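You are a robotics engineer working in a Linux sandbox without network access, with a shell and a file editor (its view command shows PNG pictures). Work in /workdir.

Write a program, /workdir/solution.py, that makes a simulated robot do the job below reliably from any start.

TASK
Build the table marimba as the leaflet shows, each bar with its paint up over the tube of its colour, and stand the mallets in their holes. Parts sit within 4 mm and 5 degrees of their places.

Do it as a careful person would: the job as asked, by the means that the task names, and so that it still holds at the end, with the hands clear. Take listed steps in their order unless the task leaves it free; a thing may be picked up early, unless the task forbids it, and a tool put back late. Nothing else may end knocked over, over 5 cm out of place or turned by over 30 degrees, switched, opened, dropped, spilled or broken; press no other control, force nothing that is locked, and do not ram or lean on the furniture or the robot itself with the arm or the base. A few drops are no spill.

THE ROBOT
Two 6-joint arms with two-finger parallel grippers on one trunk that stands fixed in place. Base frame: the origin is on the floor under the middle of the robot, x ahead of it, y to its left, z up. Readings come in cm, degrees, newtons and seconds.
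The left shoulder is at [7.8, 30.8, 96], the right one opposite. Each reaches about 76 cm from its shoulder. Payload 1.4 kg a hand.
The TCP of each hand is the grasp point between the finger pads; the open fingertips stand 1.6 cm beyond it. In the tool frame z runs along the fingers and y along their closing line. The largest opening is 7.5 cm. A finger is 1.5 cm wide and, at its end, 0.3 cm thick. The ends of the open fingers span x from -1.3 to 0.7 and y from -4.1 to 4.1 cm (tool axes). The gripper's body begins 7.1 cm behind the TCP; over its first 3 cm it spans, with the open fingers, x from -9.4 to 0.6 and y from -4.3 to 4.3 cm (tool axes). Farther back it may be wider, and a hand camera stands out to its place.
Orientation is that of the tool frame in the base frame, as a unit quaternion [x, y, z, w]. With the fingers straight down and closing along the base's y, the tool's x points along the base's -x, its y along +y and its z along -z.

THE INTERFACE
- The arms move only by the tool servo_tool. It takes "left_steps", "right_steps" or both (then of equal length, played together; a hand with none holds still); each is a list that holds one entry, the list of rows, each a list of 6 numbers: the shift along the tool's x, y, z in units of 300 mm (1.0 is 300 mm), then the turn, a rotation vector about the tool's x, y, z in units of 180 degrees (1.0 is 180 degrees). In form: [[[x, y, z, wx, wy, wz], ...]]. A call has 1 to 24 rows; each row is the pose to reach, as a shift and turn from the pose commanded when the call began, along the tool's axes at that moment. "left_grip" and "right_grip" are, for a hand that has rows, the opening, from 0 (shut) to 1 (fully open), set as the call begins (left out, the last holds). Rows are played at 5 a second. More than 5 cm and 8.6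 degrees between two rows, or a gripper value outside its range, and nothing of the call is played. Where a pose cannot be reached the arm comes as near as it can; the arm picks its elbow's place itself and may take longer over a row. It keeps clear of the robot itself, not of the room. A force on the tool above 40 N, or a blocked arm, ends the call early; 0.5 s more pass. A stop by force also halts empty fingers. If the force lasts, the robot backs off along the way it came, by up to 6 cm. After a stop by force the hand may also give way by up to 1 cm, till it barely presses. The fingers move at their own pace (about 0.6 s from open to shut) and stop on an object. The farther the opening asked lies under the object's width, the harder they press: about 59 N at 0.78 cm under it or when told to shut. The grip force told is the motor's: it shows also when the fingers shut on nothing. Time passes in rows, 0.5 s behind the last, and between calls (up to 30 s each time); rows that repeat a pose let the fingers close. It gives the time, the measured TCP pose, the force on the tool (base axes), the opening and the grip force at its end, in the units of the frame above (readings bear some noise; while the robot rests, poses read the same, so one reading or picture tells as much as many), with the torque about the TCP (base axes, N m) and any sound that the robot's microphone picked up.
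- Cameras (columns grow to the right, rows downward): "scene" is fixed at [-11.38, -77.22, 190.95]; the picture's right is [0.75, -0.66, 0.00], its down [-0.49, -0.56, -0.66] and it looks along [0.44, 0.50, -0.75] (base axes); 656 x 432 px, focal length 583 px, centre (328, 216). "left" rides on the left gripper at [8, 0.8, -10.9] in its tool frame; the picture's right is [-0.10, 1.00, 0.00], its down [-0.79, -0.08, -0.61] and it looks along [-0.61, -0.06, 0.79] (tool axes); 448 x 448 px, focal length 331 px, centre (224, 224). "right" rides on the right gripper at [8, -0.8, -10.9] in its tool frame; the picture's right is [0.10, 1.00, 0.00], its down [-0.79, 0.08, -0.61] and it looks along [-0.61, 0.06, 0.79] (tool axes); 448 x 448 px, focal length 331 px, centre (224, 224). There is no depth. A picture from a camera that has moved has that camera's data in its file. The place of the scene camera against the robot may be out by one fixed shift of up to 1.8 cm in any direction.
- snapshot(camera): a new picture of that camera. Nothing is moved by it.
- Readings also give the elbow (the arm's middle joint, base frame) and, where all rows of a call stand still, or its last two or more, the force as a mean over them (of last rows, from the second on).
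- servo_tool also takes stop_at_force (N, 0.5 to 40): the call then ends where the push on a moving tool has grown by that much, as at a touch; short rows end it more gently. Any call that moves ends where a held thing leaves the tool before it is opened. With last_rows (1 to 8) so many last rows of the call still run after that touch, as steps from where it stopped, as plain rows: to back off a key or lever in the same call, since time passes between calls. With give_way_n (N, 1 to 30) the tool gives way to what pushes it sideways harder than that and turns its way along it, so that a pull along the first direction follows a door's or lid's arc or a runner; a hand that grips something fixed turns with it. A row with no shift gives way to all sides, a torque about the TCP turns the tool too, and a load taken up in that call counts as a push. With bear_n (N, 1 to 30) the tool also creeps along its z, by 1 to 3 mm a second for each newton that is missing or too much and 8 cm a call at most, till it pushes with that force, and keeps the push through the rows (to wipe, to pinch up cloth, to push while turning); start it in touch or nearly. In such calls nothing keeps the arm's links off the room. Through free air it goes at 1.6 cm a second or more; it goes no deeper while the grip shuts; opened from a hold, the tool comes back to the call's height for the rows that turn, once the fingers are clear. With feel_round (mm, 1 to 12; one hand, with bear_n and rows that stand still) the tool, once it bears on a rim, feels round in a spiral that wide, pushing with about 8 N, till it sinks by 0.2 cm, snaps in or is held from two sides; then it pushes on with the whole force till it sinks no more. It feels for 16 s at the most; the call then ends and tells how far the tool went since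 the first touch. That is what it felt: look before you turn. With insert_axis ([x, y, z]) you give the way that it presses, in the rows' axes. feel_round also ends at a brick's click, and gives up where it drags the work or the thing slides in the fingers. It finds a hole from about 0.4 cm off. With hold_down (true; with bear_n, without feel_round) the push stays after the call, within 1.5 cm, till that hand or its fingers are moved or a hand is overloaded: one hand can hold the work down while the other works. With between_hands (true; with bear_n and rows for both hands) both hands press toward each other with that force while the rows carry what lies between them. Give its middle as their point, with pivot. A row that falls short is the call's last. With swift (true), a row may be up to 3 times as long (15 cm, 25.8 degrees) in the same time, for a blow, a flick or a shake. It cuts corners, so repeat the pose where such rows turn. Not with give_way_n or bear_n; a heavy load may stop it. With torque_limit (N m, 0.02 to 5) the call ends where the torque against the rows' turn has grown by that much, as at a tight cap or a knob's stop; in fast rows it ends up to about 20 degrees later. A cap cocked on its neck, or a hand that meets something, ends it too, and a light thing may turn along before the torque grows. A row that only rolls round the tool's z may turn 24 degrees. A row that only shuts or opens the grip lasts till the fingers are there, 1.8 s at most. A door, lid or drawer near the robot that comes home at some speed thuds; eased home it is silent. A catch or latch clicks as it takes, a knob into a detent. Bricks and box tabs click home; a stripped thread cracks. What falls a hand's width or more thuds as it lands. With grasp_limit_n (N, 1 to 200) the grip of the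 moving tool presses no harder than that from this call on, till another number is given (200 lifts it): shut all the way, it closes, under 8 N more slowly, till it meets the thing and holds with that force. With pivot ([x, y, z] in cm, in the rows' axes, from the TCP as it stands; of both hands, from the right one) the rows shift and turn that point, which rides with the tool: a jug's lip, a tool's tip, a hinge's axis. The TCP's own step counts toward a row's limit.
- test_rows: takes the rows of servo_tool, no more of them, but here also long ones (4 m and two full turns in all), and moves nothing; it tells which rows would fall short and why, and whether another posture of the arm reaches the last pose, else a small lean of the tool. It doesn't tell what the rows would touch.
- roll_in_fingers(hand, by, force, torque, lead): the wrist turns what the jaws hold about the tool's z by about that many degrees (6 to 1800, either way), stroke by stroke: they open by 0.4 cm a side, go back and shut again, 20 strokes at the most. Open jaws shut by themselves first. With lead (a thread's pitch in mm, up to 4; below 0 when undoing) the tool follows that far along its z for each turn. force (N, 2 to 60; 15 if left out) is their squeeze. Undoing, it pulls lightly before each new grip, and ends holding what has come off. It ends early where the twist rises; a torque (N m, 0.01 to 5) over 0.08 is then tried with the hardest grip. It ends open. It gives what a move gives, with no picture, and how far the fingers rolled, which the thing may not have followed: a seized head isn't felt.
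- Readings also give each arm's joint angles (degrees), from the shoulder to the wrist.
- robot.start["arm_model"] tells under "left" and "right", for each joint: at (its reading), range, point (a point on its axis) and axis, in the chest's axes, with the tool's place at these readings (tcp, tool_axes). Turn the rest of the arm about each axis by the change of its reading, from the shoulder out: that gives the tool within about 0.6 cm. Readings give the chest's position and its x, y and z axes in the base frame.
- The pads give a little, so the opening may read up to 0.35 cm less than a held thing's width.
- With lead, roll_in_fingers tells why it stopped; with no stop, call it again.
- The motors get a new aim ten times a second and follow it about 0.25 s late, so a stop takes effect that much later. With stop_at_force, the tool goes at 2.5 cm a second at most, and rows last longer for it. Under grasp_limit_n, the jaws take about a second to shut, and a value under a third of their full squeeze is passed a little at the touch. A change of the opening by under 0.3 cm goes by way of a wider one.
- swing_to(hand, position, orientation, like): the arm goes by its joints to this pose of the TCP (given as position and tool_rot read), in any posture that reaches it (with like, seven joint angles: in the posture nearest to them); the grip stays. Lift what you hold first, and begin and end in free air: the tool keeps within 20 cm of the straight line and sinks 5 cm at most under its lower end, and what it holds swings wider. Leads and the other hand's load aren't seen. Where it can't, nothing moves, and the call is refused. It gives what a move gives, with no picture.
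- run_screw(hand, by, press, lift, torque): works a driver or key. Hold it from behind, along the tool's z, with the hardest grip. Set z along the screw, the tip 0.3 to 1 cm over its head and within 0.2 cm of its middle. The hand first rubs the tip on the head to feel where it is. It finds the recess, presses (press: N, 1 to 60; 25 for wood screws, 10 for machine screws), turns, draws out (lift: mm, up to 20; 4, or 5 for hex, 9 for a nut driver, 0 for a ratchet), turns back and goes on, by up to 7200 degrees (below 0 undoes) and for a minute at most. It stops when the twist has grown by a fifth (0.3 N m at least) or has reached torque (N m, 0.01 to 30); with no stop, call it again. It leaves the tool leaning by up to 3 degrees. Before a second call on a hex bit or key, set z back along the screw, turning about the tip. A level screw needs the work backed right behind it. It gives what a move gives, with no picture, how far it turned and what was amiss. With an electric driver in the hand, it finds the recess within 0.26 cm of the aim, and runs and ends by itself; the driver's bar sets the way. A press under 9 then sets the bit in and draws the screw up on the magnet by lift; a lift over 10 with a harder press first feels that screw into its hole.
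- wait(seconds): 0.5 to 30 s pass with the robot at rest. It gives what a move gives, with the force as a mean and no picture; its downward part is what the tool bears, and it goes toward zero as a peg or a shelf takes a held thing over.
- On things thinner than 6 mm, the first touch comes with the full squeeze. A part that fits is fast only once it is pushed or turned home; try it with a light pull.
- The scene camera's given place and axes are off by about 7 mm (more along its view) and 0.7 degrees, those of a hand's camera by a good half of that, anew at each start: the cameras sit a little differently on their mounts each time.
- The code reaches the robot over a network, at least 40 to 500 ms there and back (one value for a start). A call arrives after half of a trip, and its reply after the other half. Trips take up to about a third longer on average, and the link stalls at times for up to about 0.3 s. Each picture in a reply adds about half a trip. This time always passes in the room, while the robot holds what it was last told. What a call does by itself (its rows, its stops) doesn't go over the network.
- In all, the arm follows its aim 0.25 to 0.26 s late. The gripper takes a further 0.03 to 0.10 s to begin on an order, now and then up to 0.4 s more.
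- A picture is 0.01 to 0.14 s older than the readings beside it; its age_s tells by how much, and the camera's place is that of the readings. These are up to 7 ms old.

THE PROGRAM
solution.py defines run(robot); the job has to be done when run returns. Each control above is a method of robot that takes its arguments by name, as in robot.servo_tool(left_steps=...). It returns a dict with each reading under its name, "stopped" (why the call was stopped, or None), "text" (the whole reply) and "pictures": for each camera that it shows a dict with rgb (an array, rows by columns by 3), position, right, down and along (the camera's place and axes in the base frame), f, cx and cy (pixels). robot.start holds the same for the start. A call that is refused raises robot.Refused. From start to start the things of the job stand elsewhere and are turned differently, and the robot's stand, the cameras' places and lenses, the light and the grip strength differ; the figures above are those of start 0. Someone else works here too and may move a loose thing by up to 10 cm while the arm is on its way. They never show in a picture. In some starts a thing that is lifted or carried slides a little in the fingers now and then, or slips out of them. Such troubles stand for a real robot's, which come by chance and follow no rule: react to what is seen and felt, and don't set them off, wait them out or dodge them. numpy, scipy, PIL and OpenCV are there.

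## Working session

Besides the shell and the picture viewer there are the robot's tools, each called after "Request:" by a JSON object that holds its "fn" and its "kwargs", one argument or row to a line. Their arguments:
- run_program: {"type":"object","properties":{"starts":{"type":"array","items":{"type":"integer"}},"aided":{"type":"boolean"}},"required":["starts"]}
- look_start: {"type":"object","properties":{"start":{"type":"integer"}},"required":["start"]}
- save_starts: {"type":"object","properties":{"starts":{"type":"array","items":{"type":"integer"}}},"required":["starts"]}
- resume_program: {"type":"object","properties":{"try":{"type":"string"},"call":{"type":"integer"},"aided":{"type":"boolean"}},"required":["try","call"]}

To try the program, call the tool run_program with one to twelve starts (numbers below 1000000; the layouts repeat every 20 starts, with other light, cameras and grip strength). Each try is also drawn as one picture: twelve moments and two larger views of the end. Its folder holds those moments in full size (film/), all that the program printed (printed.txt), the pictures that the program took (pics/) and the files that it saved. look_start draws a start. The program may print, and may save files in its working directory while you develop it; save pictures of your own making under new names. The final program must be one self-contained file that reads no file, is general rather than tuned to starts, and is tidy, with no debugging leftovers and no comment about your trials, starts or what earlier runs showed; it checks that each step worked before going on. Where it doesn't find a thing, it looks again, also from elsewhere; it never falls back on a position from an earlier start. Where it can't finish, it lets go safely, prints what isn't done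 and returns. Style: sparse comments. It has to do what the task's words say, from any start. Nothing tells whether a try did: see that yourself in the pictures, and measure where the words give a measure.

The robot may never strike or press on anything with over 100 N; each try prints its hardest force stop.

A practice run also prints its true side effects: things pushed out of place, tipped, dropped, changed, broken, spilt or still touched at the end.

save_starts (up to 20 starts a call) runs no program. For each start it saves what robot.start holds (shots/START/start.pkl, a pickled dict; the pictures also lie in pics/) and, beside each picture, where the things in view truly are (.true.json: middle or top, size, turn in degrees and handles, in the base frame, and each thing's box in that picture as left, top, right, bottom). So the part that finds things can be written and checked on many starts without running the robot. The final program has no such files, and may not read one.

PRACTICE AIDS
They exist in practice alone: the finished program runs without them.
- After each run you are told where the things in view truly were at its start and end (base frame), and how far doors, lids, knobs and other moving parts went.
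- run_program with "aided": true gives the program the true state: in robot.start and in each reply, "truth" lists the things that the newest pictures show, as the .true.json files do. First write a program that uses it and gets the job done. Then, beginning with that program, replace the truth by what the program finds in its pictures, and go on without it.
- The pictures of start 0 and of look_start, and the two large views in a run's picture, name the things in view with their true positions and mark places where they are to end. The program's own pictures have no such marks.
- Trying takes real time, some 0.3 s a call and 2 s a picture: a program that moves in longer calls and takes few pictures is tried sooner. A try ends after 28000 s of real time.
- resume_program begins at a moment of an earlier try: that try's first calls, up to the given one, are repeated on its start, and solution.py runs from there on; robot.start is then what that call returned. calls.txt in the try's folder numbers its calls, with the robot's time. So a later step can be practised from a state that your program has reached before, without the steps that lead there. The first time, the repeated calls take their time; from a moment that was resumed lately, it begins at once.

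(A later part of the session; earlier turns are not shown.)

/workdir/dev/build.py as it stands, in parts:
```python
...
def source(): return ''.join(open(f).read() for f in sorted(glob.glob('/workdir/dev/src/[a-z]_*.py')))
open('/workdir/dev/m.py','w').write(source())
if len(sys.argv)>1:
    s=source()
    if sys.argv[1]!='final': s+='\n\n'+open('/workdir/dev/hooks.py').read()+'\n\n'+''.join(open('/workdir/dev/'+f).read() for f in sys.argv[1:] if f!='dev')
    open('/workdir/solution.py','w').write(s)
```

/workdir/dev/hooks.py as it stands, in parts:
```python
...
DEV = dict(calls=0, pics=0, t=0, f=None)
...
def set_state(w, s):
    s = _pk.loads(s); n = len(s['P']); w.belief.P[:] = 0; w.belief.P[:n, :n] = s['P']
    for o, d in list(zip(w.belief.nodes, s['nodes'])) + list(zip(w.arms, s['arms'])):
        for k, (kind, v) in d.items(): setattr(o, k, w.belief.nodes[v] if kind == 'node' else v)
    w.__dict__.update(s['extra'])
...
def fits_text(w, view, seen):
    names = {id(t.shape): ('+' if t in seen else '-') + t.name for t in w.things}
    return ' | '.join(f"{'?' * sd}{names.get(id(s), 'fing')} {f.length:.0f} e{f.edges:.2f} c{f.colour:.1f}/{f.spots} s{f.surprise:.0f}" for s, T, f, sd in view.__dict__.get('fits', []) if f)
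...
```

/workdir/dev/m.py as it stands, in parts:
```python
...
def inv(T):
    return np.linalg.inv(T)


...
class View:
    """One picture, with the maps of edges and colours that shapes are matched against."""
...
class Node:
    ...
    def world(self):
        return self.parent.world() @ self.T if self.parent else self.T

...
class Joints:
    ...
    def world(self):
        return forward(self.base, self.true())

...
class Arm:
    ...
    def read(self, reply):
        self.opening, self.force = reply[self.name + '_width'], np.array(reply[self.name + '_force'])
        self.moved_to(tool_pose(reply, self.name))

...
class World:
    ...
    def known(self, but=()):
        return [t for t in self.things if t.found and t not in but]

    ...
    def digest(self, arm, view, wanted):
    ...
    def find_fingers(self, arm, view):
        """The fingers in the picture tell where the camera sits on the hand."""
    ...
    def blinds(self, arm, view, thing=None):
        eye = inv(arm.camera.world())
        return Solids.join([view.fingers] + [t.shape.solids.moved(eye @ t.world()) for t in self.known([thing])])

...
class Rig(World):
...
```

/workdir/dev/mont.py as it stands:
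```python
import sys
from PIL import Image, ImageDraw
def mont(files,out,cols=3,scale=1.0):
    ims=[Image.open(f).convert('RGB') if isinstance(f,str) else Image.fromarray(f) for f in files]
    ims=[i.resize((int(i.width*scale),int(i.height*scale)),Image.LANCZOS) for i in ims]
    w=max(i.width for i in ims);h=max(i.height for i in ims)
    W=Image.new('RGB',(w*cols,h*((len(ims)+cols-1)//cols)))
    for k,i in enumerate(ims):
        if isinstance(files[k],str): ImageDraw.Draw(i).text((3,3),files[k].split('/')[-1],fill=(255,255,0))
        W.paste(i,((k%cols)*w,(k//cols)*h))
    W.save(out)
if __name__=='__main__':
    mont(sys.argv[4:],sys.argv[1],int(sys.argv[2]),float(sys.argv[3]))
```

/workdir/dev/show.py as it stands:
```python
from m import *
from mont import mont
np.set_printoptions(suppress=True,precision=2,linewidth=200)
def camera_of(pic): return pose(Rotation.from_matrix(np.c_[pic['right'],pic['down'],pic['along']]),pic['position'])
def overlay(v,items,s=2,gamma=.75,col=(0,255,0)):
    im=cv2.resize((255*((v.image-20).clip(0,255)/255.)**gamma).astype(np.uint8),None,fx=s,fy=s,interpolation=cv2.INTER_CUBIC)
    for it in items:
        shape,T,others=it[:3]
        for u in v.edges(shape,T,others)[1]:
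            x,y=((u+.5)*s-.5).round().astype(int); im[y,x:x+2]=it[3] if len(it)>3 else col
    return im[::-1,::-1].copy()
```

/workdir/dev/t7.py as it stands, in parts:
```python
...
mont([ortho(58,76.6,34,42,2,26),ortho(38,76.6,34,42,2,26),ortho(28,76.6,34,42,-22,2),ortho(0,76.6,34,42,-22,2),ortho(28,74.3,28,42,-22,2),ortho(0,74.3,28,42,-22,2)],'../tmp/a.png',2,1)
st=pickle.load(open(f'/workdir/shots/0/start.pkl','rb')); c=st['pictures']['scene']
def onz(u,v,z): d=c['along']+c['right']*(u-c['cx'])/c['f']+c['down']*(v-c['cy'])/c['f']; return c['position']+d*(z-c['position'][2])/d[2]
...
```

```bash
cd /workdir/runs; cut -c1-520 006_start0/log.txt | head -60; grep -A30 "frame True" 006_start8/log.txt | head -28;  grep -A30 "frame True" 006_start14/log.txt | head -28; wc -l ../solution.py
```

```text
[0 t=0] PIC 0 left at [29.36 41.7  99.48] corr [ 0. -0.  0.  0. -0.  0.] 0.1s fing 155 e0.92 c0.0/0 s1
[0 t=0] PIC 1 right at [ 28.81 -16.96  99.76] corr [ 0.  0.  0. -0. -0. -0.] 0.1s fing 149 e0.94 c0.0/0 s3
[1 t=3] mv right n=8 to [ 47.  -9. 100.] err [ 0.03  0.1  -0.06] dq [ 0.05  0.66 -1.06  0.6   0.04 -0.26] last [ 0.14  3.05 -4.5   0.22 -0.26  1.21] F [-0.5 -0.4  0.6] w 0.0 
[2 t=3] PIC 2 right at [46.98 -8.84 99.99] corr [ 0.  0.  0. -0.  0.  0.] 0.1s 
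[3 t=5] mv right n=3 to [ 52. -11.  97.] err [ 0.06  0.1  -0.02] dq [-0.04  0.29 -0.49  0.1   0.32 -0.04] last [-1.09  1.43 -0.83 -1.35  0.02  0.52] F [ 0.1 -0.3 -0.9] w 0.0 
[4 t=5] PIC 3 right at [ 52.07 -10.92  97.02] corr [ 0.  0.  0.  0. -0. -0.] 1.2s ?-white tube 49 e0.26 c0.3/22 s0 | ?-white tube 49 e0.27 c0.2/22 s0 | ?-white tube 46 e0.28 c0.4/22 s0 | ?-white bar 157 e0.45 c0.5/16 s1 | ?-white bar 103 e0.51 c0.6/16 s6 | ?-white bar 124 e0.37 c0.7/16 s2 | ?-mallet 48 e0.37 c0.3/22 s1 | ?-mallet 39 e0.39 c0.5/22 s2 | ?-mallet 46 e0.38 c0.4/21 s0 | ?-mallet 48 e0.35 c0.3/22 s1 | ?-mallet 45 e0.46 c0.3/23 s1 | ?-mallet 46 e0.40 c0.4/21 s0 | ?-rest 83 e0.50 c-0.2/5 s1 | ?-rest 87 e0.
[5 t=9] mv right n=6 to [39. -7. 95.] err [ 0.15 -0.14  0.02] dq [-0.36 -0.06  0.03 -0.13  0.24  0.13] last [ 1.01 -0.98  2.18  0.46  0.23 -0.35] F [0.9 0.  0.4] w 0.0 
[6 t=9] PIC 4 right at [38.85 -7.63 94.94] corr [ 0.49 -0.44  0.09  1.86  1.3   2.39] 1.4s ?-white tube 63 e0.37 c0.2/22 s0 | ?-white tube 58 e0.35 c0.1/22 s0 | ?+rail 473 e0.83 c0.6/27 s1 | ?+rail 510 e0.64 c0.6/28 s3 | ?-orange bar 41 e0.32 c0.9/3 s0 | ?-orange bar 61 e0.39 c0.6/6 s0 | ?+yellow bar 56 e0.87 c0.9/8 s0 | ?+yellow bar 56 e0.88 c1.0/8 s4 | ?-purple bar 48 e0.40 c0.7/6 s0 | ?-purple bar 32 e0.30 c0.8/5 s0 | ?-white bar 110 e0.41 c0.9/16 s0 | ?-white bar 98 e0.39 c0.8/14 s0 | ?-white bar 114 e0.37 c0.6
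[7 t=13] mv right n=10 to [ 36.99 -33.01  97.  ] err [-0.03  0.03  0.14] dq [ 0.03 -0.02 -0.28  0.35  0.11  0.18] last [-2.15 -0.97  1.31 -0.09  0.08  0.94] F [ 0.9  0.  -1.1] w 0.0 
[8 t=13] PIC 5 right at [ 36.44 -33.24  97.62] corr [ 0.52 -0.31 -0.38 -0.25 -0.   -4.1 ] 1.1s +rest 117 e0.68 c0.7/5 s9 | +rail 220 e0.80 c1.0/13 s2 | ?+frame 237 e0.83 c0.8/21 s2 | ?+yellow tube 87 e0.95 c0.6/22 s0 | ?+teal tube 79 e0.87 c0.6/22 s0 | ?+purple tube 78 e0.92 c0.6/19 s0 | ?+white tube 68 e0.91 c0.9/18 s0 | ?-rail 128 e0.95 c0.0/0 s0 | ?+teal bar 104 e0.78 c0.6/13 s0 | ?+mallet 60 e0.87 c0.7/26 s1 | ?-mallet 60 e0.87 c0.7/26 s0
[9 t=17] mv right n=7 to [ 52.09 -32.11  94.01] err [-0.08  0.04  0.06] dq [ 0.05 -0.48  0.74 -0.32 -0.07 -0.21] last [ 0.25  2.57 -3.64 -0.06 -0.   -0.46] F [-1.1 -0.2 -0.1] w 0.0 
[10 t=17] PIC 6 right at [ 51.88 -32.24  94.27] corr [ 0.09 -0.21 -0.16  0.04 -0.38 -0.73] 0.6s +frame 319 e0.88 c0.6/9 s6 | +teal bar 100 e0.70 c1.0/8 s2 | +rail 97 e0.74 c1.0/8 s4 | ?+orange bar 105 e0.90 c0.9/10 s0 | ?+orange bar 105 e0.90 c0.9/10 s2 | ?+blue bar 159 e0.86 c1.0/16 s0 | ?+white bar 173 e0.72 c0.5/16 s0 | ?+white bar 78 e0.42 c0.4/16 s0 | ?+white bar 68 e0.36 c0.4/11 s0
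[11 t=21] mv right n=10 to [ 30.2  -42.02  99.97] err [0.01 0.07 0.03] dq [ 0.11 -0.31  0.24 -0.2   0.07  0.1 ] last [-1.14 -2.15  2.66 -0.07  0.    0.42] F [-1.3  0.4 -0.5] w 0.0 
[12 t=25] mv left n=12 to [ 47.  15. 100.] err [-0.2   0.13 -0.07] dq [ 0.11 -0.49  0.98 -0.21 -0.06  0.11] last [-1.55  1.2  -1.76  0.1   0.04  1.1 ] F [ 0.7 -0.3 -0.4] w 0.0 
[13 t=25] PIC 7 left at [ 46.63  14.09 100.29] corr [-0.14 -1.03 -0.33  0.88 -0.87  2.21] 0.2s +frame 916 e0.88 c0.9/40 s4 | -yellow bar 30 e0.30 c0.3/3 s3 | +rail 386 e0.75 c1.0/19 s2
[14 t=27] mv left n=4 to [52.01 12.35 96.99] err [-0.26  0.05  0.02] dq [-0.08 -0.88  1.55 -0.45  0.09 -0.01] last [-0.01  1.96 -2.09 -0.58  0.24  0.2 ] F [-2.2  0.  -0.3] w 0.0 
[15 t=27] PIC 8 left at [51.73 12.44 97.01] corr [0.04 0.05 0.04 0.06 0.12 0.01] 0.5s +frame 875 e0.96 c0.9/35 s1 | +rail 104 e0.71 c1.0/3 s1 | ?-red bar 102 e0.22 c0.6/10 s0 | ?-red bar 88 e0.24 c0.7/7 s0 | ?+green bar 82 e0.88 c1.0/8 s1 | ?+green bar 95 e0.26 c0.4/8 s0
[16 t=30] mv left n=6 to [39.02  8.33 95.  ] err [0.17 0.02 0.02] dq [ 0.15  0.59 -1.    0.55 -0.02 -0.08] last [-1.   -0.94  2.12  0.44 -0.24  0.36] F [ 1.2 -0.5  0.8] w 0.0 
[17 t=30] PIC 9 left at [39.57  8.28 94.68] corr [-0.4   0.07  0.36 -0.1  -0.   -0.09] 0.7s +frame 370 e0.92 c0.6/20 s1 | +rest 190 e0.58 c1.0/8 s15 | +mallet 65 e1.00 c0.9/15 s1 | +rail 466 e0.86 c1.0/27 s1 | +rest 118 e0.61 c1.0/6 s2 | -yellow bar 13 e0.15 c0.0/0 s2 | +teal bar 20 e0.93 c1.0/2 s0 | +white bar 38 e0.86 c1.0/7 s0 | ?+rail 460 e0.86 c1.0/16 s0 | ?+rail 498 e0.79 c0.9/25 s0 | ?+rail 460 e0.86 c1.0/15 s1 | ?+mallet 115 e0.97 c0.6/28 s0
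[18 t=34] mv left n=10 to [36.92 34.29 96.99] err [ 0.2  -0.06  0.12] dq [-0.3   0.27 -0.7   0.24  0.32  0.25] last [ 2.19 -0.96  1.24 -0.01  0.01 -0.82] F [ 0.  -0.3  0.6] w 0.0 
[19 t=34] PIC 10 left at [37.58 34.11 97.22] corr [-0.42 -0.12 -0.15  0.24 -0.44 -0.11] 0.3s +frame 151 e0.93 c0.5/14 s4 | +mallet 56 e0.86 c1.0/25 s0 | +yellow bar 114 e0.63 c1.0/13 s12 | +rest 103 e0.61 c1.0/4 s1 | +rail 117 e0.84 c1.0/9 s0 | +rail 131 e0.88 c1.0/9 s0 | ?+red tube 62 e0.96 c1.0/16 s0 | ?+orange tube 90 e0.90 c0.8/22 s0 | ?+green tube 87 e0.94 c0.8/22 s0 | ?+blue tube 77 e0.92 c0.6/21 s0
[20 t=37] mv left n=6 to [51.86 33.39 93.87] err [-0.21  0.06  0.23] dq [ 0.09 -0.65  0.65  0.04  0.04  0.11] last [-0.31  2.81 -3.99 -0.09 -0.04  0.07] F [ 0.2  0.8 -0.5] w 0.0 
[21 t=37] PIC 11 left at [51.74 33.35 94.22] corr [-0.08 -0.07 -0.09  0.05  0.1  -0.02] 0.2s +frame 270 e0.89 c0.5/6 s1 | +red tube 20 e1.00 c1.0/3 s3 | +yellow bar 223 e0.75 c1.0/16 s5 | +green bar 87 e0.92 c0.9/12 s2 | +rail 40 e0.89 c1.0/5 s0 | ?+red bar 159 e0.95 c0.8/15 s0 | ?+purple bar 162 e0.87 c0.8/16 s0
[21 t=37]     frame True [63.42 -1.83 74.14] yaw -10.9
[21 t=37]     red tube True [45.89 31.93 74.13] yaw -8.4
[21 t=37]     orange tube True [44.79 24.43 74.13] yaw -33.6
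[21 t=37]     yellow tube True [ 43.2  -39.02  74.13] yaw -21.1
[21 t=37]     green tube True [43.77 47.52 74.12] yaw 43.7
[21 t=37]     teal tube True [ 38.14 -27.36  74.13] yaw 37.5
[21 t=37]     blue tube True [40.08 30.17 74.13] yaw -22.9
[21 t=37]     purple tube True [ 37.47 -49.54  74.12] yaw -65.0
[21 t=37]     white tube True [ 36.97 -34.14  74.13] yaw -4.9
[21 t=37]     rail True [49.3  -1.79 74.15] yaw -1.4
[21 t=37]     rail True [44.79 -1.91 74.13] yaw -4.9
[21 t=37]     red bar True [65.44 34.66 74.12] yaw -89.7
[21 t=37]     orange bar True [ 71.89 -39.46  74.12] yaw -82.5
[21 t=37]     yellow bar True [51.66 34.38 74.09] yaw 89.5
[21 t=37]     green bar True [73.07 32.75 74.13] yaw 78.8
[21 t=37]     teal bar True [ 49.59 -35.17  74.13] yaw -88.2
[21 t=37]     blue bar True [ 63.77 -42.12  74.12] yaw -86.3
[21 t=37]     purple bar True [57.45 33.37 74.12] yaw 85.0
[21 t=37]     white bar True [ 55.62 -37.07  74.11] yaw -91.3
[21 t=37]     mallet True [ 37.74 -10.9   76.42] yaw -95.3
[21 t=37]     mallet True [38.87 13.27 76.43] yaw 85.1
[21 t=37]     rest True [38.91 13.37 74.11] yaw 85.4
[21 t=37]     rest True [ 37.68 -11.01  74.1 ] yaw 83.4
[21 t=37]     left off [-0.94  0.68 -0.88 -0.96 -0.69 -1.38] cam [ 0.03 -0.03 -0.25  0.03  0.05  0.11] sd [0.24 0.42 0.74 0.67 0.25 0.38]
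[21 t=37]     right off [-0.48  0.31  0.14  0.9  -1.28  2.74] cam [ 0.47  0.08 -0.39 -0.01  0.27  0.12] sd [0.26 0.43 0.75 0.68 0.26 0.42]
[21 t=37]     table 74.1241035098227
[21 t=37] CHECKPOINT 21 survey
[22 t=40] mv left n=11 to [65.54  9.06 92.99] err [ 0.1   0.18 -0.15] dq [ 0.26  0.07  0.22 -0.29 -0.23  0.15] last [-1.    0.31 -0.04 -1.85 -0.04  0.02] F [ 0.9 -0.6  1. ] w 0.0 
[23 t=40] PIC 12 left at [65.63  9.34 92.55] corr [0.24 0.09 0.2  0.17 0.3  0.16] 0.1s +frame 226 e0.96 c0.0/0 s3
[24 t=42] mv left n=1 to [65.57  8.86 93.53] err [0.09 0.12 0.11] dq [ 0.15  0.01 -0.17  0.01 -0.13 -0.16] last [-0.55  0.5  -2.99  2.17  0.53  0.24] F [-0.6  0.6 -0.3] w 0.0 
[25 t=42] PIC 13 left at [65.62  8.97 93.66] corr [ 0.    0.03 -0.01  0.02  0.04  0.1 ] 0.0s +frame 178 e0.98 c0.0/0 s1
[26 t=44] mv left n=1 to [65.82  9.04 92.81] err [-0.12 -0.07  0.12] dq [-0.07 -0.43  0.56 -0.13 -0.09  0.01] last [ 0.1   0.5   0.95 -1.33  0.06  0.01] F [-2.4  0.3  0.1] w 0.0 
[27 t=45] mv left n=1 to [65.57  9.19 93.05] err [-0.12  0.02 -0.45] dq [-0.03  0.3   0.11  0.21  0.03 -0.03] last [ 0.14 -0.83  1.28 -0.43  0.03 -0.07] F [-1.1  1.3  0.2] w 0.0 
[28 t=46] mv left n=1 to [65.67  9.03 93.28] err [-0.11  0.16  0.08] dq [ 0.09 -0.38  0.42  0.15  0.07  0.08] last [-0.09  0.55 -2.24  1.07  0.04  0.1 ] F [1.8 0.1 0.7] w 0.0 
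[29 t=48] mv left n=1 to [65.58  8.93 92.96] err [-0.08  0.28 -0.02] dq [ 0.22 -0.22  0.28  0.29 -0.05 -0.06] last [-0.22 -0.04  1.12 -1.27  0.02  0.  ] F [ 1.  -0.3  0. ] w 0.0 
[30 t=48] PIC 14 left at [65.42  9.12 92.84] corr [ 0.04 -0.01  0.03  0.09  0.06  0.03] 0.1s +frame 229 e0.97 c0.0/0 s0
[31 t=49] mv left n=1 to [65.14  8.8  92.8 ] err [-0.09  0.19 -0.35] dq [ 0.14 -0.34  1.31 -0.72 -0.03 -0.01] last [-0.43 -1.35  2.86 -1.85  0.38  0.26] F [ 1.3 -0.3 -0.3] w 0.0 
[22 t=42]     frame True [57.69 12.2  74.33] yaw -1.9
[22 t=42]     red tube True [39.17 52.54 74.28] yaw 30.6
[22 t=42]     orange tube True [35.91 38.72 74.29] yaw -47.4
[22 t=42]     yellow tube True [ 37.42 -23.28  74.29] yaw 54.2
[22 t=42]     green tube True [37.73 63.31 74.28] yaw 63.4
[22 t=42]     teal tube False [0. 0. 0.] yaw 0.0
[22 t=42]     blue tube True [34.2  46.31 74.29] yaw 2.7
[22 t=42]     purple tube True [ 38.84 -30.35  74.29] yaw 21.6
[22 t=42]     white tube False [0. 0. 0.] yaw 0.0
[22 t=42]     rail True [40.99 14.34 74.3 ] yaw 0.8
[22 t=42]     rail True [44.77 14.85 74.28] yaw 0.1
[22 t=42]     red bar True [58.69 51.18 74.28] yaw -89.7
[22 t=42]     orange bar True [ 76.82 -19.27  74.28] yaw -88.9
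[22 t=42]     yellow bar True [45.82 50.7  74.28] yaw -84.7
[22 t=42]     green bar True [66.55 52.97 74.28] yaw 78.8
[22 t=42]     teal bar True [ 46.03 -20.06  74.28] yaw -81.7
[22 t=42]     blue bar True [ 60.51 -19.91  74.28] yaw -81.6
[22 t=42]     purple bar True [52.44 45.11 74.27] yaw 96.3
[22 t=42]     white bar True [ 52.83 -21.47  74.27] yaw 89.7
[22 t=42]     mallet True [34.07  1.51 76.59] yaw 97.3
[22 t=42]     mallet False [0. 0. 0.] yaw 0.0
[22 t=42]     rest True [34.07  1.34 74.27] yaw -81.6
[22 t=42]     rest True [33.49 25.13 74.28] yaw -79.6
[22 t=42]     left off [-0.25  0.86 -0.74  2.19  1.35 -0.29] cam [ 0.21  0.24 -0.94 -0.11  0.1   0.  ] sd [0.23 0.39 0.72 0.65 0.25 0.37]
[22 t=42]     right off [ 0.61 -0.39  0.18 -1.6  -0.27  1.35] cam [-0.44 -0.03 -0.02 -0.33 -0.14  0.08] sd [0.26 0.44 0.76 0.68 0.29 0.42]
[22 t=42]     table 74.28485023319074
[22 t=42] CHECKPOINT 22 survey
[23 t=46] mv left n=10 to [58.17 23.47 93.33] err [0.09 0.19 0.19] dq [ 0.24 -0.05 -0.29  0.19 -0.14 -0.18] last [-1.35 -1.35  2.85 -3.06 -0.12  0.22] F [-1.8  1.3 -0.5] w 0.0 
[21 t=46]     frame True [66.12 -2.08 74.51] yaw -14.1
[21 t=46]     red tube True [44.12 36.12 74.48] yaw 8.1
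[21 t=46]     orange tube True [44.44 24.97 74.48] yaw -32.2
[21 t=46]     yellow tube True [ 44.07 -38.71  74.48] yaw -1.8
[21 t=46]     green tube True [41.8  46.82 74.48] yaw 47.9
[21 t=46]     teal tube True [ 40.87 -25.71  74.49] yaw -51.4
[21 t=46]     blue tube True [38.49 33.98 74.48] yaw 0.3
[21 t=46]     purple tube True [ 38.04 -43.26  74.48] yaw -35.7
[21 t=46]     white tube True [ 39.23 -32.39  74.49] yaw 33.9
[21 t=46]     rail True [50.16  1.41 74.46] yaw -0.6
[21 t=46]     rail False [0. 0. 0.] yaw 0.0
[21 t=46]     red bar True [65.13 36.32 74.47] yaw -90.2
[21 t=46]     orange bar True [ 73.77 -36.34  74.47] yaw 78.5
[21 t=46]     yellow bar True [50.93 36.21 74.48] yaw -85.1
[21 t=46]     green bar True [77.66 36.13 74.48] yaw -84.6
[21 t=46]     teal bar True [ 49.88 -34.3   74.49] yaw -89.0
[21 t=46]     blue bar True [ 64.44 -33.8   74.47] yaw -81.7
[21 t=46]     purple bar True [57.18 30.17 74.47] yaw 90.7
[21 t=46]     white bar True [ 56.13 -35.61  74.47] yaw 92.3
[21 t=46]     mallet True [37.2  -5.75 76.79] yaw -86.2
[21 t=46]     mallet True [37.71 15.43 76.78] yaw 95.7
[21 t=46]     rest True [37.74 15.6  74.48] yaw -89.0
[21 t=46]     rest True [37.2  -5.78 74.48] yaw -86.4
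[21 t=46]     left off [ 0.08 -0.02 -0.47  0.13 -0.95  0.52] cam [-0.07  0.29  0.17 -0.06  0.09 -0.15] sd [0.22 0.4  0.73 0.64 0.25 0.38]
[21 t=46]     right off [ 0.15 -0.04 -0.27  0.32 -0.95  0.83] cam [-0.12  0.13  0.29 -0.12 -0.18 -0.22] sd [0.22 0.42 0.72 0.63 0.25 0.38]
[21 t=46]     table 74.48076121832138
[21 t=46] CHECKPOINT 21 survey
[21 t=46] Traceback (most recent call last):
1085 ../solution.py
```

```bash
cd /workdir/runs; for k in 0 8 13; do grep -A60 "CHECKPOINT" 006_start$k/log.txt | grep " mv " | cut -c1-200; echo; done; cat > ../dev/pv.py <<'E'
"""pv.py RUN n n n [-r]: overlays of logged pictures (-r: digest again with the current code)"""
import sys,pickle,time
exec(open('/workdir/dev/m.py').read()); exec(open('/workdir/dev/hooks.py').read()); DEV['offline']=True
from mont import mont
from show import overlay
class R: pass
_r=R(); _r.start=pickle.load(open('/workdir/shots/0/start.pkl','rb'))
import builtins
def say(*a): print(*a)
def load(run,n,when='after'):
    d=pickle.load(open(f'/workdir/runs/{run}/st/{n}.pkl','rb')); w=Rig(_r); set_state(w,d[when]); pic=dict(d['pic']); pic['rgb']=cv2.imdecode(pic['rgb'],1)
    a=w.arms[d['arm']=='right']; return w,a,View(pic),d
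def picture(run,n,redo=False,s=2):
    w,a,v,d=load(run,n,'before' if redo else 'after')
    if redo:
        t0=time.time(); seen=w.digest(a,v,[w.things[i] for i in d['wanted']]); print(n,f'{time.time()-t0:.1f}s',fits_text(w,v,seen))
    else: seen=[w.things[i] for i in d['seen']]; a.fingers_seen=99; w.find_fingers(a,v)
    eye=inv(a.camera.world())
    im=overlay(v,[(t.shape,eye@t.world(),w.blinds(a,v,t),(0,255,0) if t in seen else (255,0,255)) for t in w.known()],s)
    cv2.putText(im,f'{run} {n}',(5,20),0,.6,(255,255,0),1); return im
if __name__=='__main__':
    redo='-r' in sys.argv; s=1 if '-s' in sys.argv else 2; ims=[]
    for x in sys.argv[1:]:
        if '_start' in x: run=x
        elif x[0]!='-': ims.append(picture(run,int(x),redo,s))
    mont(ims,'/workdir/tmp/a.png',4 if s==1 else 2,1)
E
cd ../dev; python pv.py 006_start0 2 4 006_start14 4 9
```

```text
[22 t=40] mv left n=11 to [65.54  9.06 92.99] err [ 0.1   0.18 -0.15] dq [ 0.26  0.07  0.22 -0.29 -0.23  0.15] last [-1.    0.31 -0.04 -1.85 -0.04  0.02] F [ 0.9 -0.6  1. ] w 0.0 
[24 t=42] mv left n=1 to [65.57  8.86 93.53] err [0.09 0.12 0.11] dq [ 0.15  0.01 -0.17  0.01 -0.13 -0.16] last [-0.55  0.5  -2.99  2.17  0.53  0.24] F [-0.6  0.6 -0.3] w 0.0 
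[26 t=44] mv left n=1 to [65.82  9.04 92.81] err [-0.12 -0.07  0.12] dq [-0.07 -0.43  0.56 -0.13 -0.09  0.01] last [ 0.1   0.5   0.95 -1.33  0.06  0.01] F [-2.4  0.3  0.1] w 0.0 
[27 t=45] mv left n=1 to [65.57  9.19 93.05] err [-0.12  0.02 -0.45] dq [-0.03  0.3   0.11  0.21  0.03 -0.03] last [ 0.14 -0.83  1.28 -0.43  0.03 -0.07] F [-1.1  1.3  0.2] w 0.0 
[28 t=46] mv left n=1 to [65.67  9.03 93.28] err [-0.11  0.16  0.08] dq [ 0.09 -0.38  0.42  0.15  0.07  0.08] last [-0.09  0.55 -2.24  1.07  0.04  0.1 ] F [1.8 0.1 0.7] w 0.0 
[29 t=48] mv left n=1 to [65.58  8.93 92.96] err [-0.08  0.28 -0.02] dq [ 0.22 -0.22  0.28  0.29 -0.05 -0.06] last [-0.22 -0.04  1.12 -1.27  0.02  0.  ] F [ 1.  -0.3  0. ] w 0.0 
[31 t=49] mv left n=1 to [65.14  8.8  92.8 ] err [-0.09  0.19 -0.35] dq [ 0.14 -0.34  1.31 -0.72 -0.03 -0.01] last [-0.43 -1.35  2.86 -1.85  0.38  0.26] F [ 1.3 -0.3 -0.3] w 0.0 
[32 t=50] mv left n=1 to [65.38  9.07 93.14] err [-0.13 -0.15  0.1 ] dq [-0.22 -0.3   0.34 -0.06  0.17 -0.09] last [ 0.22  1.12 -3.53  2.2  -0.25 -0.27] F [-2.3  1.3  0.1] w 0.0 
[33 t=52] mv left n=1 to [65.52  9.03 93.3 ] err [-0.08 -0.12  0.25] dq [-0.14 -0.05 -0.48  0.5   0.06  0.08] last [ 0.24  1.11 -2.22  1.15 -0.2   0.06] F [ 2.1 -1.2  0. ] w 0.0 
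[34 t=53] mv left n=1 to [65.53  8.86 92.16] err [0.11 0.02 0.24] dq [ 0.02 -0.15 -0.05 -0.19  0.16  0.1 ] last [-0.02 -0.18  3.51 -3.3   0.04  0.02] F [ 2.8 -0.8  0.4] w 0.0 
[36 t=55] mv left n=1 to [65.44  8.96 93.44] err [-0.06  0.07 -0.19] dq [ 0.05  0.22 -0.2   0.37 -0.03 -0.03] last [-0.05  0.18 -3.01  3.12  0.   -0.06] F [-2.7  0.9 -1.8] w 0.0 
[37 t=56] mv left n=1 to [65.89  8.98 93.28] err [-0.17 -0.02  0.32] dq [-0.07 -1.01  1.3  -0.5   0.03  0.01] last [ 0.14  1.95 -3.53  1.21 -0.13 -0.13] F [0.3 0.5 1.2] w 0.0 
[38 t=57] mv left n=1 to [65.58  9.03 93.66] err [-0.07  0.01 -0.25] dq [-0.03  0.25 -0.13  0.28  0.04  0.01] last [ 0.03 -0.35  0.4   0.17 -0.01  0.01] F [-1.6  0.4 -0.6] w 0.0 
[39 t=58] mv left n=1 to [65.71  8.89 92.47] err [0.   0.03 0.36] dq [ 0.07 -0.4   0.1  -0.   -0.14  0.06] last [-0.07 -0.18  2.74 -2.96  0.02  0.05] F [-0.2  0.5 -1.1] w 0.0 
[41 t=60] mv left n=1 to [65.41  8.77 92.71] err [-0.04  0.12 -0.42] dq [ 0.07  0.23  0.27 -0.05  0.06 -0.14] last [-0.34 -0.54  1.13 -0.33  0.28  0.14] F [ 1.5 -0.4  0.8] w 0.0 
[42 t=61] mv left n=1 to [65.49  8.9  92.97] err [-0.08 -0.12 -0.18] dq [-0.09  0.18 -0.06  0.13 -0.12  0.06] last [ 0.09  0.06 -1.42  0.92 -0.19  0.01] F [-2.1 -0.2 -0.6] w 0.0 
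[43 t=62] mv left n=1 to [65.61  8.92 92.85] err [-0.1  -0.14  0.23] dq [-0.16 -0.11 -0.32  0.42  0.04  0.  ] last [ 0.16  0.28 -0.53  0.02  0.06 -0.11] F [-0.4  0.4 -0.5] w 0.0 
[44 t=64] mv left n=1 to [65.42  8.9  93.4 ] err [-0.09 -0.06 -0.23] dq [-0.06  0.47 -0.64  0.66 -0.09 -0.01] last [ 0.09 -0.42  0.04  0.39  0.01  0.05] F [-2.4  0.8 -1.8] w 0.0 
[46 t=65] mv left n=1 to [65.65  8.93 92.43] err [-0.12  0.03  0.32] dq [-0.04 -0.32 -0.15  0.53  0.11 -0.03] last [ 0.15  0.25  1.44 -2.12  0.04 -0.04] F [ 0.  -0.1  0. ] w 0.0 
[47 t=67] mv left n=1 to [65.37  8.73 92.83] err [ 0.13  0.21 -0.27] dq [ 0.21  0.36 -0.14 -0.08  0.06  0.09] last [-0.25 -0.41  0.62 -0.26  0.08  0.23] F [ 4.4 -2.1  1.1] w 0.0 
[48 t=68] mv left n=1 to [65.28  8.78 93.4 ] err [-0.12  0.28 -0.49] dq [ 0.19 -0.03  0.82 -0.12  0.03 -0.09] last [-0.19 -0.55 -0.8   1.21 -0.07 -0.11] F [-3.5  0.6 -1.2] w 0.0 
[49 t=69] mv left n=1 to [65.35  9.09 93.4 ] err [-0.21 -0.08 -0.34] dq [-0.16  0.12  0.21  0.28  0.07 -0.07] last [ 0.16 -0.11 -0.56  0.01 -0.28 -0.16] F [ 1.5 -1.   1.2] w 0.0 
[51 t=71] mv left n=1 to [65.83  8.98 93.36] err [-0.19 -0.03  0.48] dq [-0.1  -1.24  1.46 -0.55  0.11  0.15] last [ 0.22  2.75 -5.64  2.39 -0.01 -0.11] F [-2.5  0.2 -1.5] w 0.0 
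[52 t=72] mv left n=1 to [65.27  8.66 93.34] err [-0.1   0.16 -0.47] dq [ 0.11  0.08  0.6  -0.09 -0.    0.14] last [-0.4  -0.97  2.82 -1.49  0.23  0.19] F [-0.1 -0.6 -0.4] w 0.0 
[53 t=73] mv left n=1 to [65.29  8.66 92.87] err [-0.02  0.04 -0.1 ] dq [ 0.05  0.17 -0.21  0.24 -0.04  0.1 ] last [-0.1  -0.22  0.73 -1.08 -0.02 -0.16] F [ 3.7 -1.7  0.6] w 0.0 

[23 t=46] mv left n=10 to [58.17 23.47 93.33] err [0.09 0.19 0.19] dq [ 0.24 -0.05 -0.29  0.19 -0.14 -0.18] last [-1.35 -1.35  2.85 -3.06 -0.12  0.22] F [-1.8  1.3 -0.5] w 0.0 
[25 t=48] mv left n=1 to [57.79 22.98 93.1 ] err [ 0.05  0.16 -0.15] dq [ 0.22  0.33 -0.3   0.27 -0.25 -0.4 ] last [-1.16 -0.83  1.96 -1.21  0.73  0.98] F [-0.2  0.1  0.7] w 0.0 
[27 t=50] mv left n=1 to [57.82 23.21 93.28] err [ 0.01 -0.08 -0.15] dq [-0.1   0.23 -0.08  0.01  0.04 -0.06] last [ 0.2  -0.52  0.13 -0.03  0.07  0.16] F [0.  0.4 0.4] w 0.0 
[28 t=51] mv left n=1 to [58.22 23.13 93.46] err [-0.09  0.02  0.1 ] dq [ 0.01 -0.38  0.44 -0.27 -0.03 -0.13] last [ 0.06  0.57 -1.52  0.79 -0.01  0.08] F [-0.7 -0.5 -0.7] w 0.0 
[29 t=52] mv left n=1 to [58.19 23.08 93.27] err [-0.02  0.1   0.09] dq [ 0.07 -0.2   0.15 -0.07  0.07 -0.14] last [-0.08  0.44 -0.09 -0.13  0.09  0.16] F [-1.6  0.5  0. ] w 0.0 
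[30 t=54] mv left n=1 to [58.16 23.36 93.28] err [-0.06 -0.11 -0.12] dq [-0.09  0.04  0.16 -0.07 -0.09  0.01] last [ 0.3   0.06  0.03  0.06 -0.33 -0.13] F [ 0.  -0.5 -0.2] w 0.0 
[32 t=56] mv left n=1 to [58.11 23.15 93.26] err [-0.05  0.19 -0.16] dq [ 0.21  0.09  0.1   0.08 -0.09 -0.13] last [-0.31 -0.13  0.05 -0.14  0.4   0.16] F [-0.1 -0.4 -0.9] w 0.0 
[33 t=58] mv left n=1 to [57.85 22.9  93.66] err [-0.09  0.02 -0.18] dq [ 0.04 -0.05  0.42 -0.27 -0.16 -0.19] last [-0.57 -0.8   0.02  0.5   0.35  0.38] F [-0.5  0.2 -1.2] w 0.0 
[34 t=59] mv left n=1 to [58.22 23.27 93.75] err [-0.06 -0.1   0.07] dq [-0.13 -0.05 -0.17  0.37  0.   -0.16] last [ 0.51  0.73 -1.62  0.82 -0.23 -0.21] F [-0.7 -1.3  0. ] w 0.0 
[35 t=60] mv left n=1 to [58.19 23.26 93.3 ] err [ 0.13 -0.14  0.39] dq [-0.12 -0.06 -0.65  0.43 -0.07  0.  ] last [ 0.12  0.26  0.91 -1.3   0.02  0.16] F [0.1 0.7 0.4] w 0.0 
[37 t=62] mv left n=1 to [58.1  23.23 93.32] err [ 0.15 -0.    0.12] dq [ 0.01  0.17 -0.47  0.15  0.01 -0.02] last [-0.01 -0.14  0.9  -0.51  0.22  0.14] F [-0.5  0.2 -0.2] w 0.0 
[38 t=64] mv left n=1 to [58.09 23.18 93.3 ] err [0.15 0.03 0.15] dq [ 0.08  0.11 -0.39  0.09 -0.1  -0.03] last [-0.08 -0.18  0.53 -0.21  0.05  0.07] F [ 0.9  0.1 -0.3] w 0.0 
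[39 t=65] mv left n=1 to [58.06 23.2  93.05] err [0.14 0.01 0.28] dq [-0.05  0.01 -0.56  0.35  0.25  0.  ] last [-0.05 -0.03  0.86 -0.63  0.08  0.01] F [ 0.9  0.5 -0.3] w 0.0 
[40 t=66] mv left n=1 to [57.97 23.16 93.44] err [-0.13 -0.09 -0.12] dq [ 0.01  0.18 -0.29  0.68 -0.38 -0.06] last [-0.01 -0.4   0.25  0.35 -0.2   0.04] F [-0.9 -0.6 -1.3] w 0.0 
[42 t=68] mv left n=1 to [58.21 23.22 93.57] err [-0.26 -0.11 -0.11] dq [-0.12 -0.3   0.56 -0.01 -0.14 -0.12] last [ 0.21  0.26 -0.77 -0.04  0.44 -0.05] F [-0.6 -0.1  0.2] w 0.0 
[43 t=70] mv left n=1 to [58.03 23.48 93.34] err [-0.04 -0.21  0.12] dq [-0.27 -0.1  -0.13  0.22  0.1   0.05] last [ 0.44 -0.03  0.48 -0.68 -0.08 -0.11] F [1.2 0.  0.1] w 0.0 
[44 t=71] mv left n=1 to [58.17 23.06 92.86] err [-0.02  0.13  0.5 ] dq [ 0.11 -0.6  -0.07  0.29  0.05 -0.09] last [-0.26  0.79  0.24 -1.03  0.27  0.32] F [ 1.1 -0.3 -0.5] w 0.0 
[45 t=72] mv left n=1 to [57.8  23.35 93.09] err [-0.02 -0.17 -0.17] dq [-0.21  0.17  0.07 -0.12  0.06  0.02] last [ 0.21 -0.38  1.   -0.22 -0.27 -0.14] F [-0.1 -0.9  0.1] w 0.0 
[47 t=74] mv left n=1 to [57.96 23.33 93.34] err [-0.21 -0.   -0.24] dq [-0.06 -0.09  0.5  -0.04  0.12  0.12] last [ 0.1  -0.03 -0.93  0.82  0.15  0.1 ] F [ 0.  -0.2  0.5] w 0.0 
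[48 t=76] mv left n=1 to [57.89 23.35 93.38] err [-0.18  0.02 -0.24] dq [-0.05 -0.03  0.37  0.04  0.07 -0.25] last [ 0.07 -0.05 -0.36  0.07 -0.12 -0.13] F [0.3 0.  0.8] w 0.0 
[49 t=77] mv left n=1 to [57.92 23.15 93.63] err [-0.23  0.13 -0.45] dq [ 0.08  0.01  0.77 -0.3   0.07 -0.17] last [-0.21  0.   -0.93  0.53  0.12  0.43] F [0.4 0.5 0.2] w 0.0 
[50 t=79] mv left n=1 to [58.04 22.98 93.11] err [-0.12  0.17  0.17] dq [ 0.19 -0.51  0.48 -0.16 -0.16 -0.31] last [-0.28  0.57 -0.4  -0.65  0.08  0.31] F [-0.8  0.4  0.3] w 0.0 
[52 t=80] mv left n=1 to [57.79 23.06 93.07] err [ 0.03  0.08 -0.05] dq [ 0.09  0.05  0.06 -0.14 -0.03 -0.11] last [-0.09 -0.11  0.53 -0.28  0.25  0.29] F [ 1.6 -0.2 -0.2] w 0.0 
[53 t=82] mv left n=1 to [57.88 23.34 92.98] err [-0.11 -0.2   0.01] dq [-0.27 -0.12  0.09  0.15  0.1  -0.1 ] last [ 0.28  0.14 -0.13  0.04 -0.23 -0.16] F [-1.  -0.1 -0.1] w 0.0 
[54 t=83] mv left n=1 to [57.93 23.43 93.47] err [-0.14 -0.14 -0.19] dq [-0.2  -0.02  0.36 -0.13  0.13  0.07] last [ 0.41 -0.06 -0.98  0.93 -0.19 -0.  ] F [-0.2 -0.1 -1.1] w 0.0 

[22 t=38] mv left n=10 to [61.89  8.67 93.53] err [-0.27  0.1  -0.19] dq [ 0.02 -0.57  1.26 -0.31 -0.18 -0.08] last [-1.32  0.02  0.39 -1.88  0.99  1.14] F [-1.3  0.7 -0.2] w 0.0 
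[24 t=39] mv left n=1 to [61.87  8.57 93.34] err [-0.18 -0.11  0.33] dq [-0.15 -0.55  0.28  0.17 -0.03  0.22] last [ 0.15  1.05 -2.29  0.76  0.26  0.18] F [-1.3  0.4 -0.6] w 0.0 
[26 t=40] mv left n=1 to [61.69  8.61 93.69] err [0.03 0.09 0.01] dq [ 0.03 -0.03  0.07 -0.05  0.24  0.11] last [-0.03  0.14 -0.36  0.41  0.07 -0.2 ] F [0.  0.1 0.3] w 0.0 
[27 t=42] mv left n=1 to [61.82  8.75 93.82] err [-0.22 -0.07 -0.17] dq [-0.14 -0.14  0.44  0.13 -0.01  0.15] last [ 0.16  0.23 -0.71  0.43 -0.37 -0.27] F [-0.4  0.3  0.3] w 0.0 
[28 t=43] mv left n=1 to [61.45  8.69 93.02] err [-0.06  0.18 -0.38] dq [ 0.1   0.01  0.69 -0.38  0.08 -0.09] last [-0.1  -1.18  3.79 -2.96  0.16  0.04] F [ 0.3  0.  -0.3] w 0.0 
[29 t=44] mv left n=1 to [61.85  8.66 93.42] err [-0.12  0.08  0.34] dq [-0.04 -0.67  0.57 -0.08  0.2  -0.01] last [ 0.04  1.29 -3.91  2.25 -0.17 -0.06] F [-2.9  1.8 -1. ] w 0.0 
[31 t=45] mv left n=1 to [61.86  8.43 93.34] err [-0.09  0.19  0.06] dq [ 0.11 -0.27  0.27  0.2   0.07  0.11] last [-0.14  1.2  -1.43  0.48 -0.02  0.07] F [-2.6  0.   0.2] w 0.0 
[32 t=46] mv left n=1 to [61.71  8.82 93.83] err [-0.11 -0.15 -0.49] dq [-0.13  0.4   0.13 -0.01 -0.15  0.04] last [ 0.2  -0.8   0.6  -0.09 -0.27 -0.38] F [-1.4  1.1  0. ] w 0.0 
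[33 t=48] mv left n=1 to [61.6   8.7  93.63] err [ 0.02  0.09 -0.22] dq [ 0.04  0.23 -0.01  0.02  0.16  0.03] last [-0.04 -0.64  0.75 -0.58  0.26  0.09] F [ 1.9 -1.6  0.7] w 0.0 
[34 t=49] mv left n=1 to [61.87  8.77 93.13] err [-0.28  0.06 -0.41] dq [-0.15 -0.3   1.25 -0.38  0.37  0.22] last [ 0.15  0.4   0.04 -0.74 -0.28 -0.19] F [-0.7  1.2 -0.8] w 0.0 
[36 t=50] mv left n=1 to [62.06  8.64 93.17] err [-0.1  -0.09  0.36] dq [-0.07 -0.62  0.44 -0.15 -0.16 -0.01] last [ 0.08  1.28 -3.27  1.42 -0.18 -0.13] F [ 0.5 -0.3 -0.1] w 0.0 
[37 t=51] mv left n=1 to [61.61  8.41 93.78] err [-0.06 -0.01 -0.2 ] dq [-0.07  0.3  -0.24  0.32  0.18  0.1 ] last [-0.36 -0.4   0.02  0.84  0.44  0.35] F [ 3.  -1.6  0.2] w 0.0 
[38 t=53] mv left n=1 to [62.03  8.55 93.73] err [-0.14 -0.19  0.24] dq [-0.23 -0.28  0.    0.21  0.08  0.13] last [ 0.4   0.82 -1.65  0.35 -0.4  -0.38] F [-0.1 -0.1 -0.1] w 0.0 
[39 t=54] mv left n=1 to [61.7   8.64 93.09] err [-0.11 -0.07 -0.51] dq [-0.1   0.59 -0.23  0.36  0.    0.05] last [ 0.16 -1.15  4.05 -2.83 -0.03 -0.08] F [ 1.8 -0.8  0. ] w 0.0 
[41 t=55] mv left n=1 to [61.71  8.86 93.22] err [-0.04 -0.11 -0.16] dq [-0.08  0.31 -0.33  0.29 -0.12  0.08] last [ 0.31 -0.63 -0.15  0.11 -0.09 -0.27] F [ 1.6 -0.8  0.4] w 0.0 
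[42 t=56] mv left n=1 to [61.89  8.65 93.34] err [0.01 0.04 0.47] dq [ 0.05 -0.48 -0.02  0.11 -0.03  0.05] last [-0.05  0.58 -1.53  0.72  0.21  0.02] F [ 1.2 -1.3  1. ] w 0.0 
[43 t=58] mv left n=1 to [61.62  8.44 93.67] err [-0.02  0.13 -0.01] dq [ 0.11  0.14 -0.38  0.52 -0.05 -0.14] last [-0.38  0.    0.12  0.37  0.25  0.21] F [-0.5  1.4 -0.4] w 0.0 
[44 t=59] mv left n=1 to [61.74  8.92 94.07] err [-0.06 -0.17 -0.37] dq [-0.14  0.28  0.2  -0.21 -0.12  0.04] last [ 0.42 -0.49  0.15 -0.1  -0.29 -0.3 ] F [ 1.5 -0.7  0.2] w 0.0 
[46 t=60] mv left n=1 to [62.13  8.53 93.4 ] err [0.02 0.09 0.46] dq [ 0.05 -0.37 -0.22  0.26  0.15 -0.03] last [-0.05  1.63 -2.2   0.38  0.3   0.03] F [ 1.5 -0.3 -0.2] w 0.0 
[47 t=61] mv left n=1 to [61.72  8.43 93.1 ] err [ 0.02  0.03 -0.26] dq [ 0.02  0.65 -0.81  0.65  0.03 -0.02] last [-0.34 -0.92  3.24 -1.91  0.04  0.26] F [ 1.8 -1.4  0.4] w 0.0 
[48 t=63] mv left n=1 to [62.01  8.77 93.85] err [-0.13 -0.22 -0.29] dq [-0.24  0.19  0.16 -0.02  0.02  0.14] last [ 0.44 -0.16 -1.73  1.26 -0.33 -0.37] F [0.  0.7 0.8] w 0.0 
[49 t=64] mv left n=1 to [61.98  8.68 93.56] err [-0.06 -0.11 -0.05] dq [-0.12  0.23 -0.39  0.38  0.02  0.12] last [ 0.14 -0.22  0.57 -0.66  0.04 -0.06] F [ 0.8 -0.4 -1.1] w 0.0 
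[51 t=65] mv left n=1 to [61.89  8.89 93.29] err [-0.12 -0.06 -0.36] dq [-0.1   0.38 -0.15  0.36  0.03  0.17] last [ 0.25 -0.77  1.93 -1.4  -0.09 -0.24] F [ 0.1 -0.1 -0.4] w 0.0 
[52 t=66] mv left n=1 to [61.82  8.61 93.41] err [-0.06  0.1  -0.34] dq [ 0.04 -0.11  0.89 -0.57  0.1   0.04] last [-0.21 -0.13 -0.59  0.22  0.17  0.08] F [-0.3 -0.6 -0.8] w 0.0 
[53 t=68] mv left n=1 to [61.89  8.56 93.39] err [-0.17  0.14 -0.17] dq [ 0.07 -0.22  0.56  0.08 -0.07  0.02] last [-0.07  0.4  -1.33  0.74 -0.08 -0.02] F [-2.7  1.1 -0.5] w 0.0 
```

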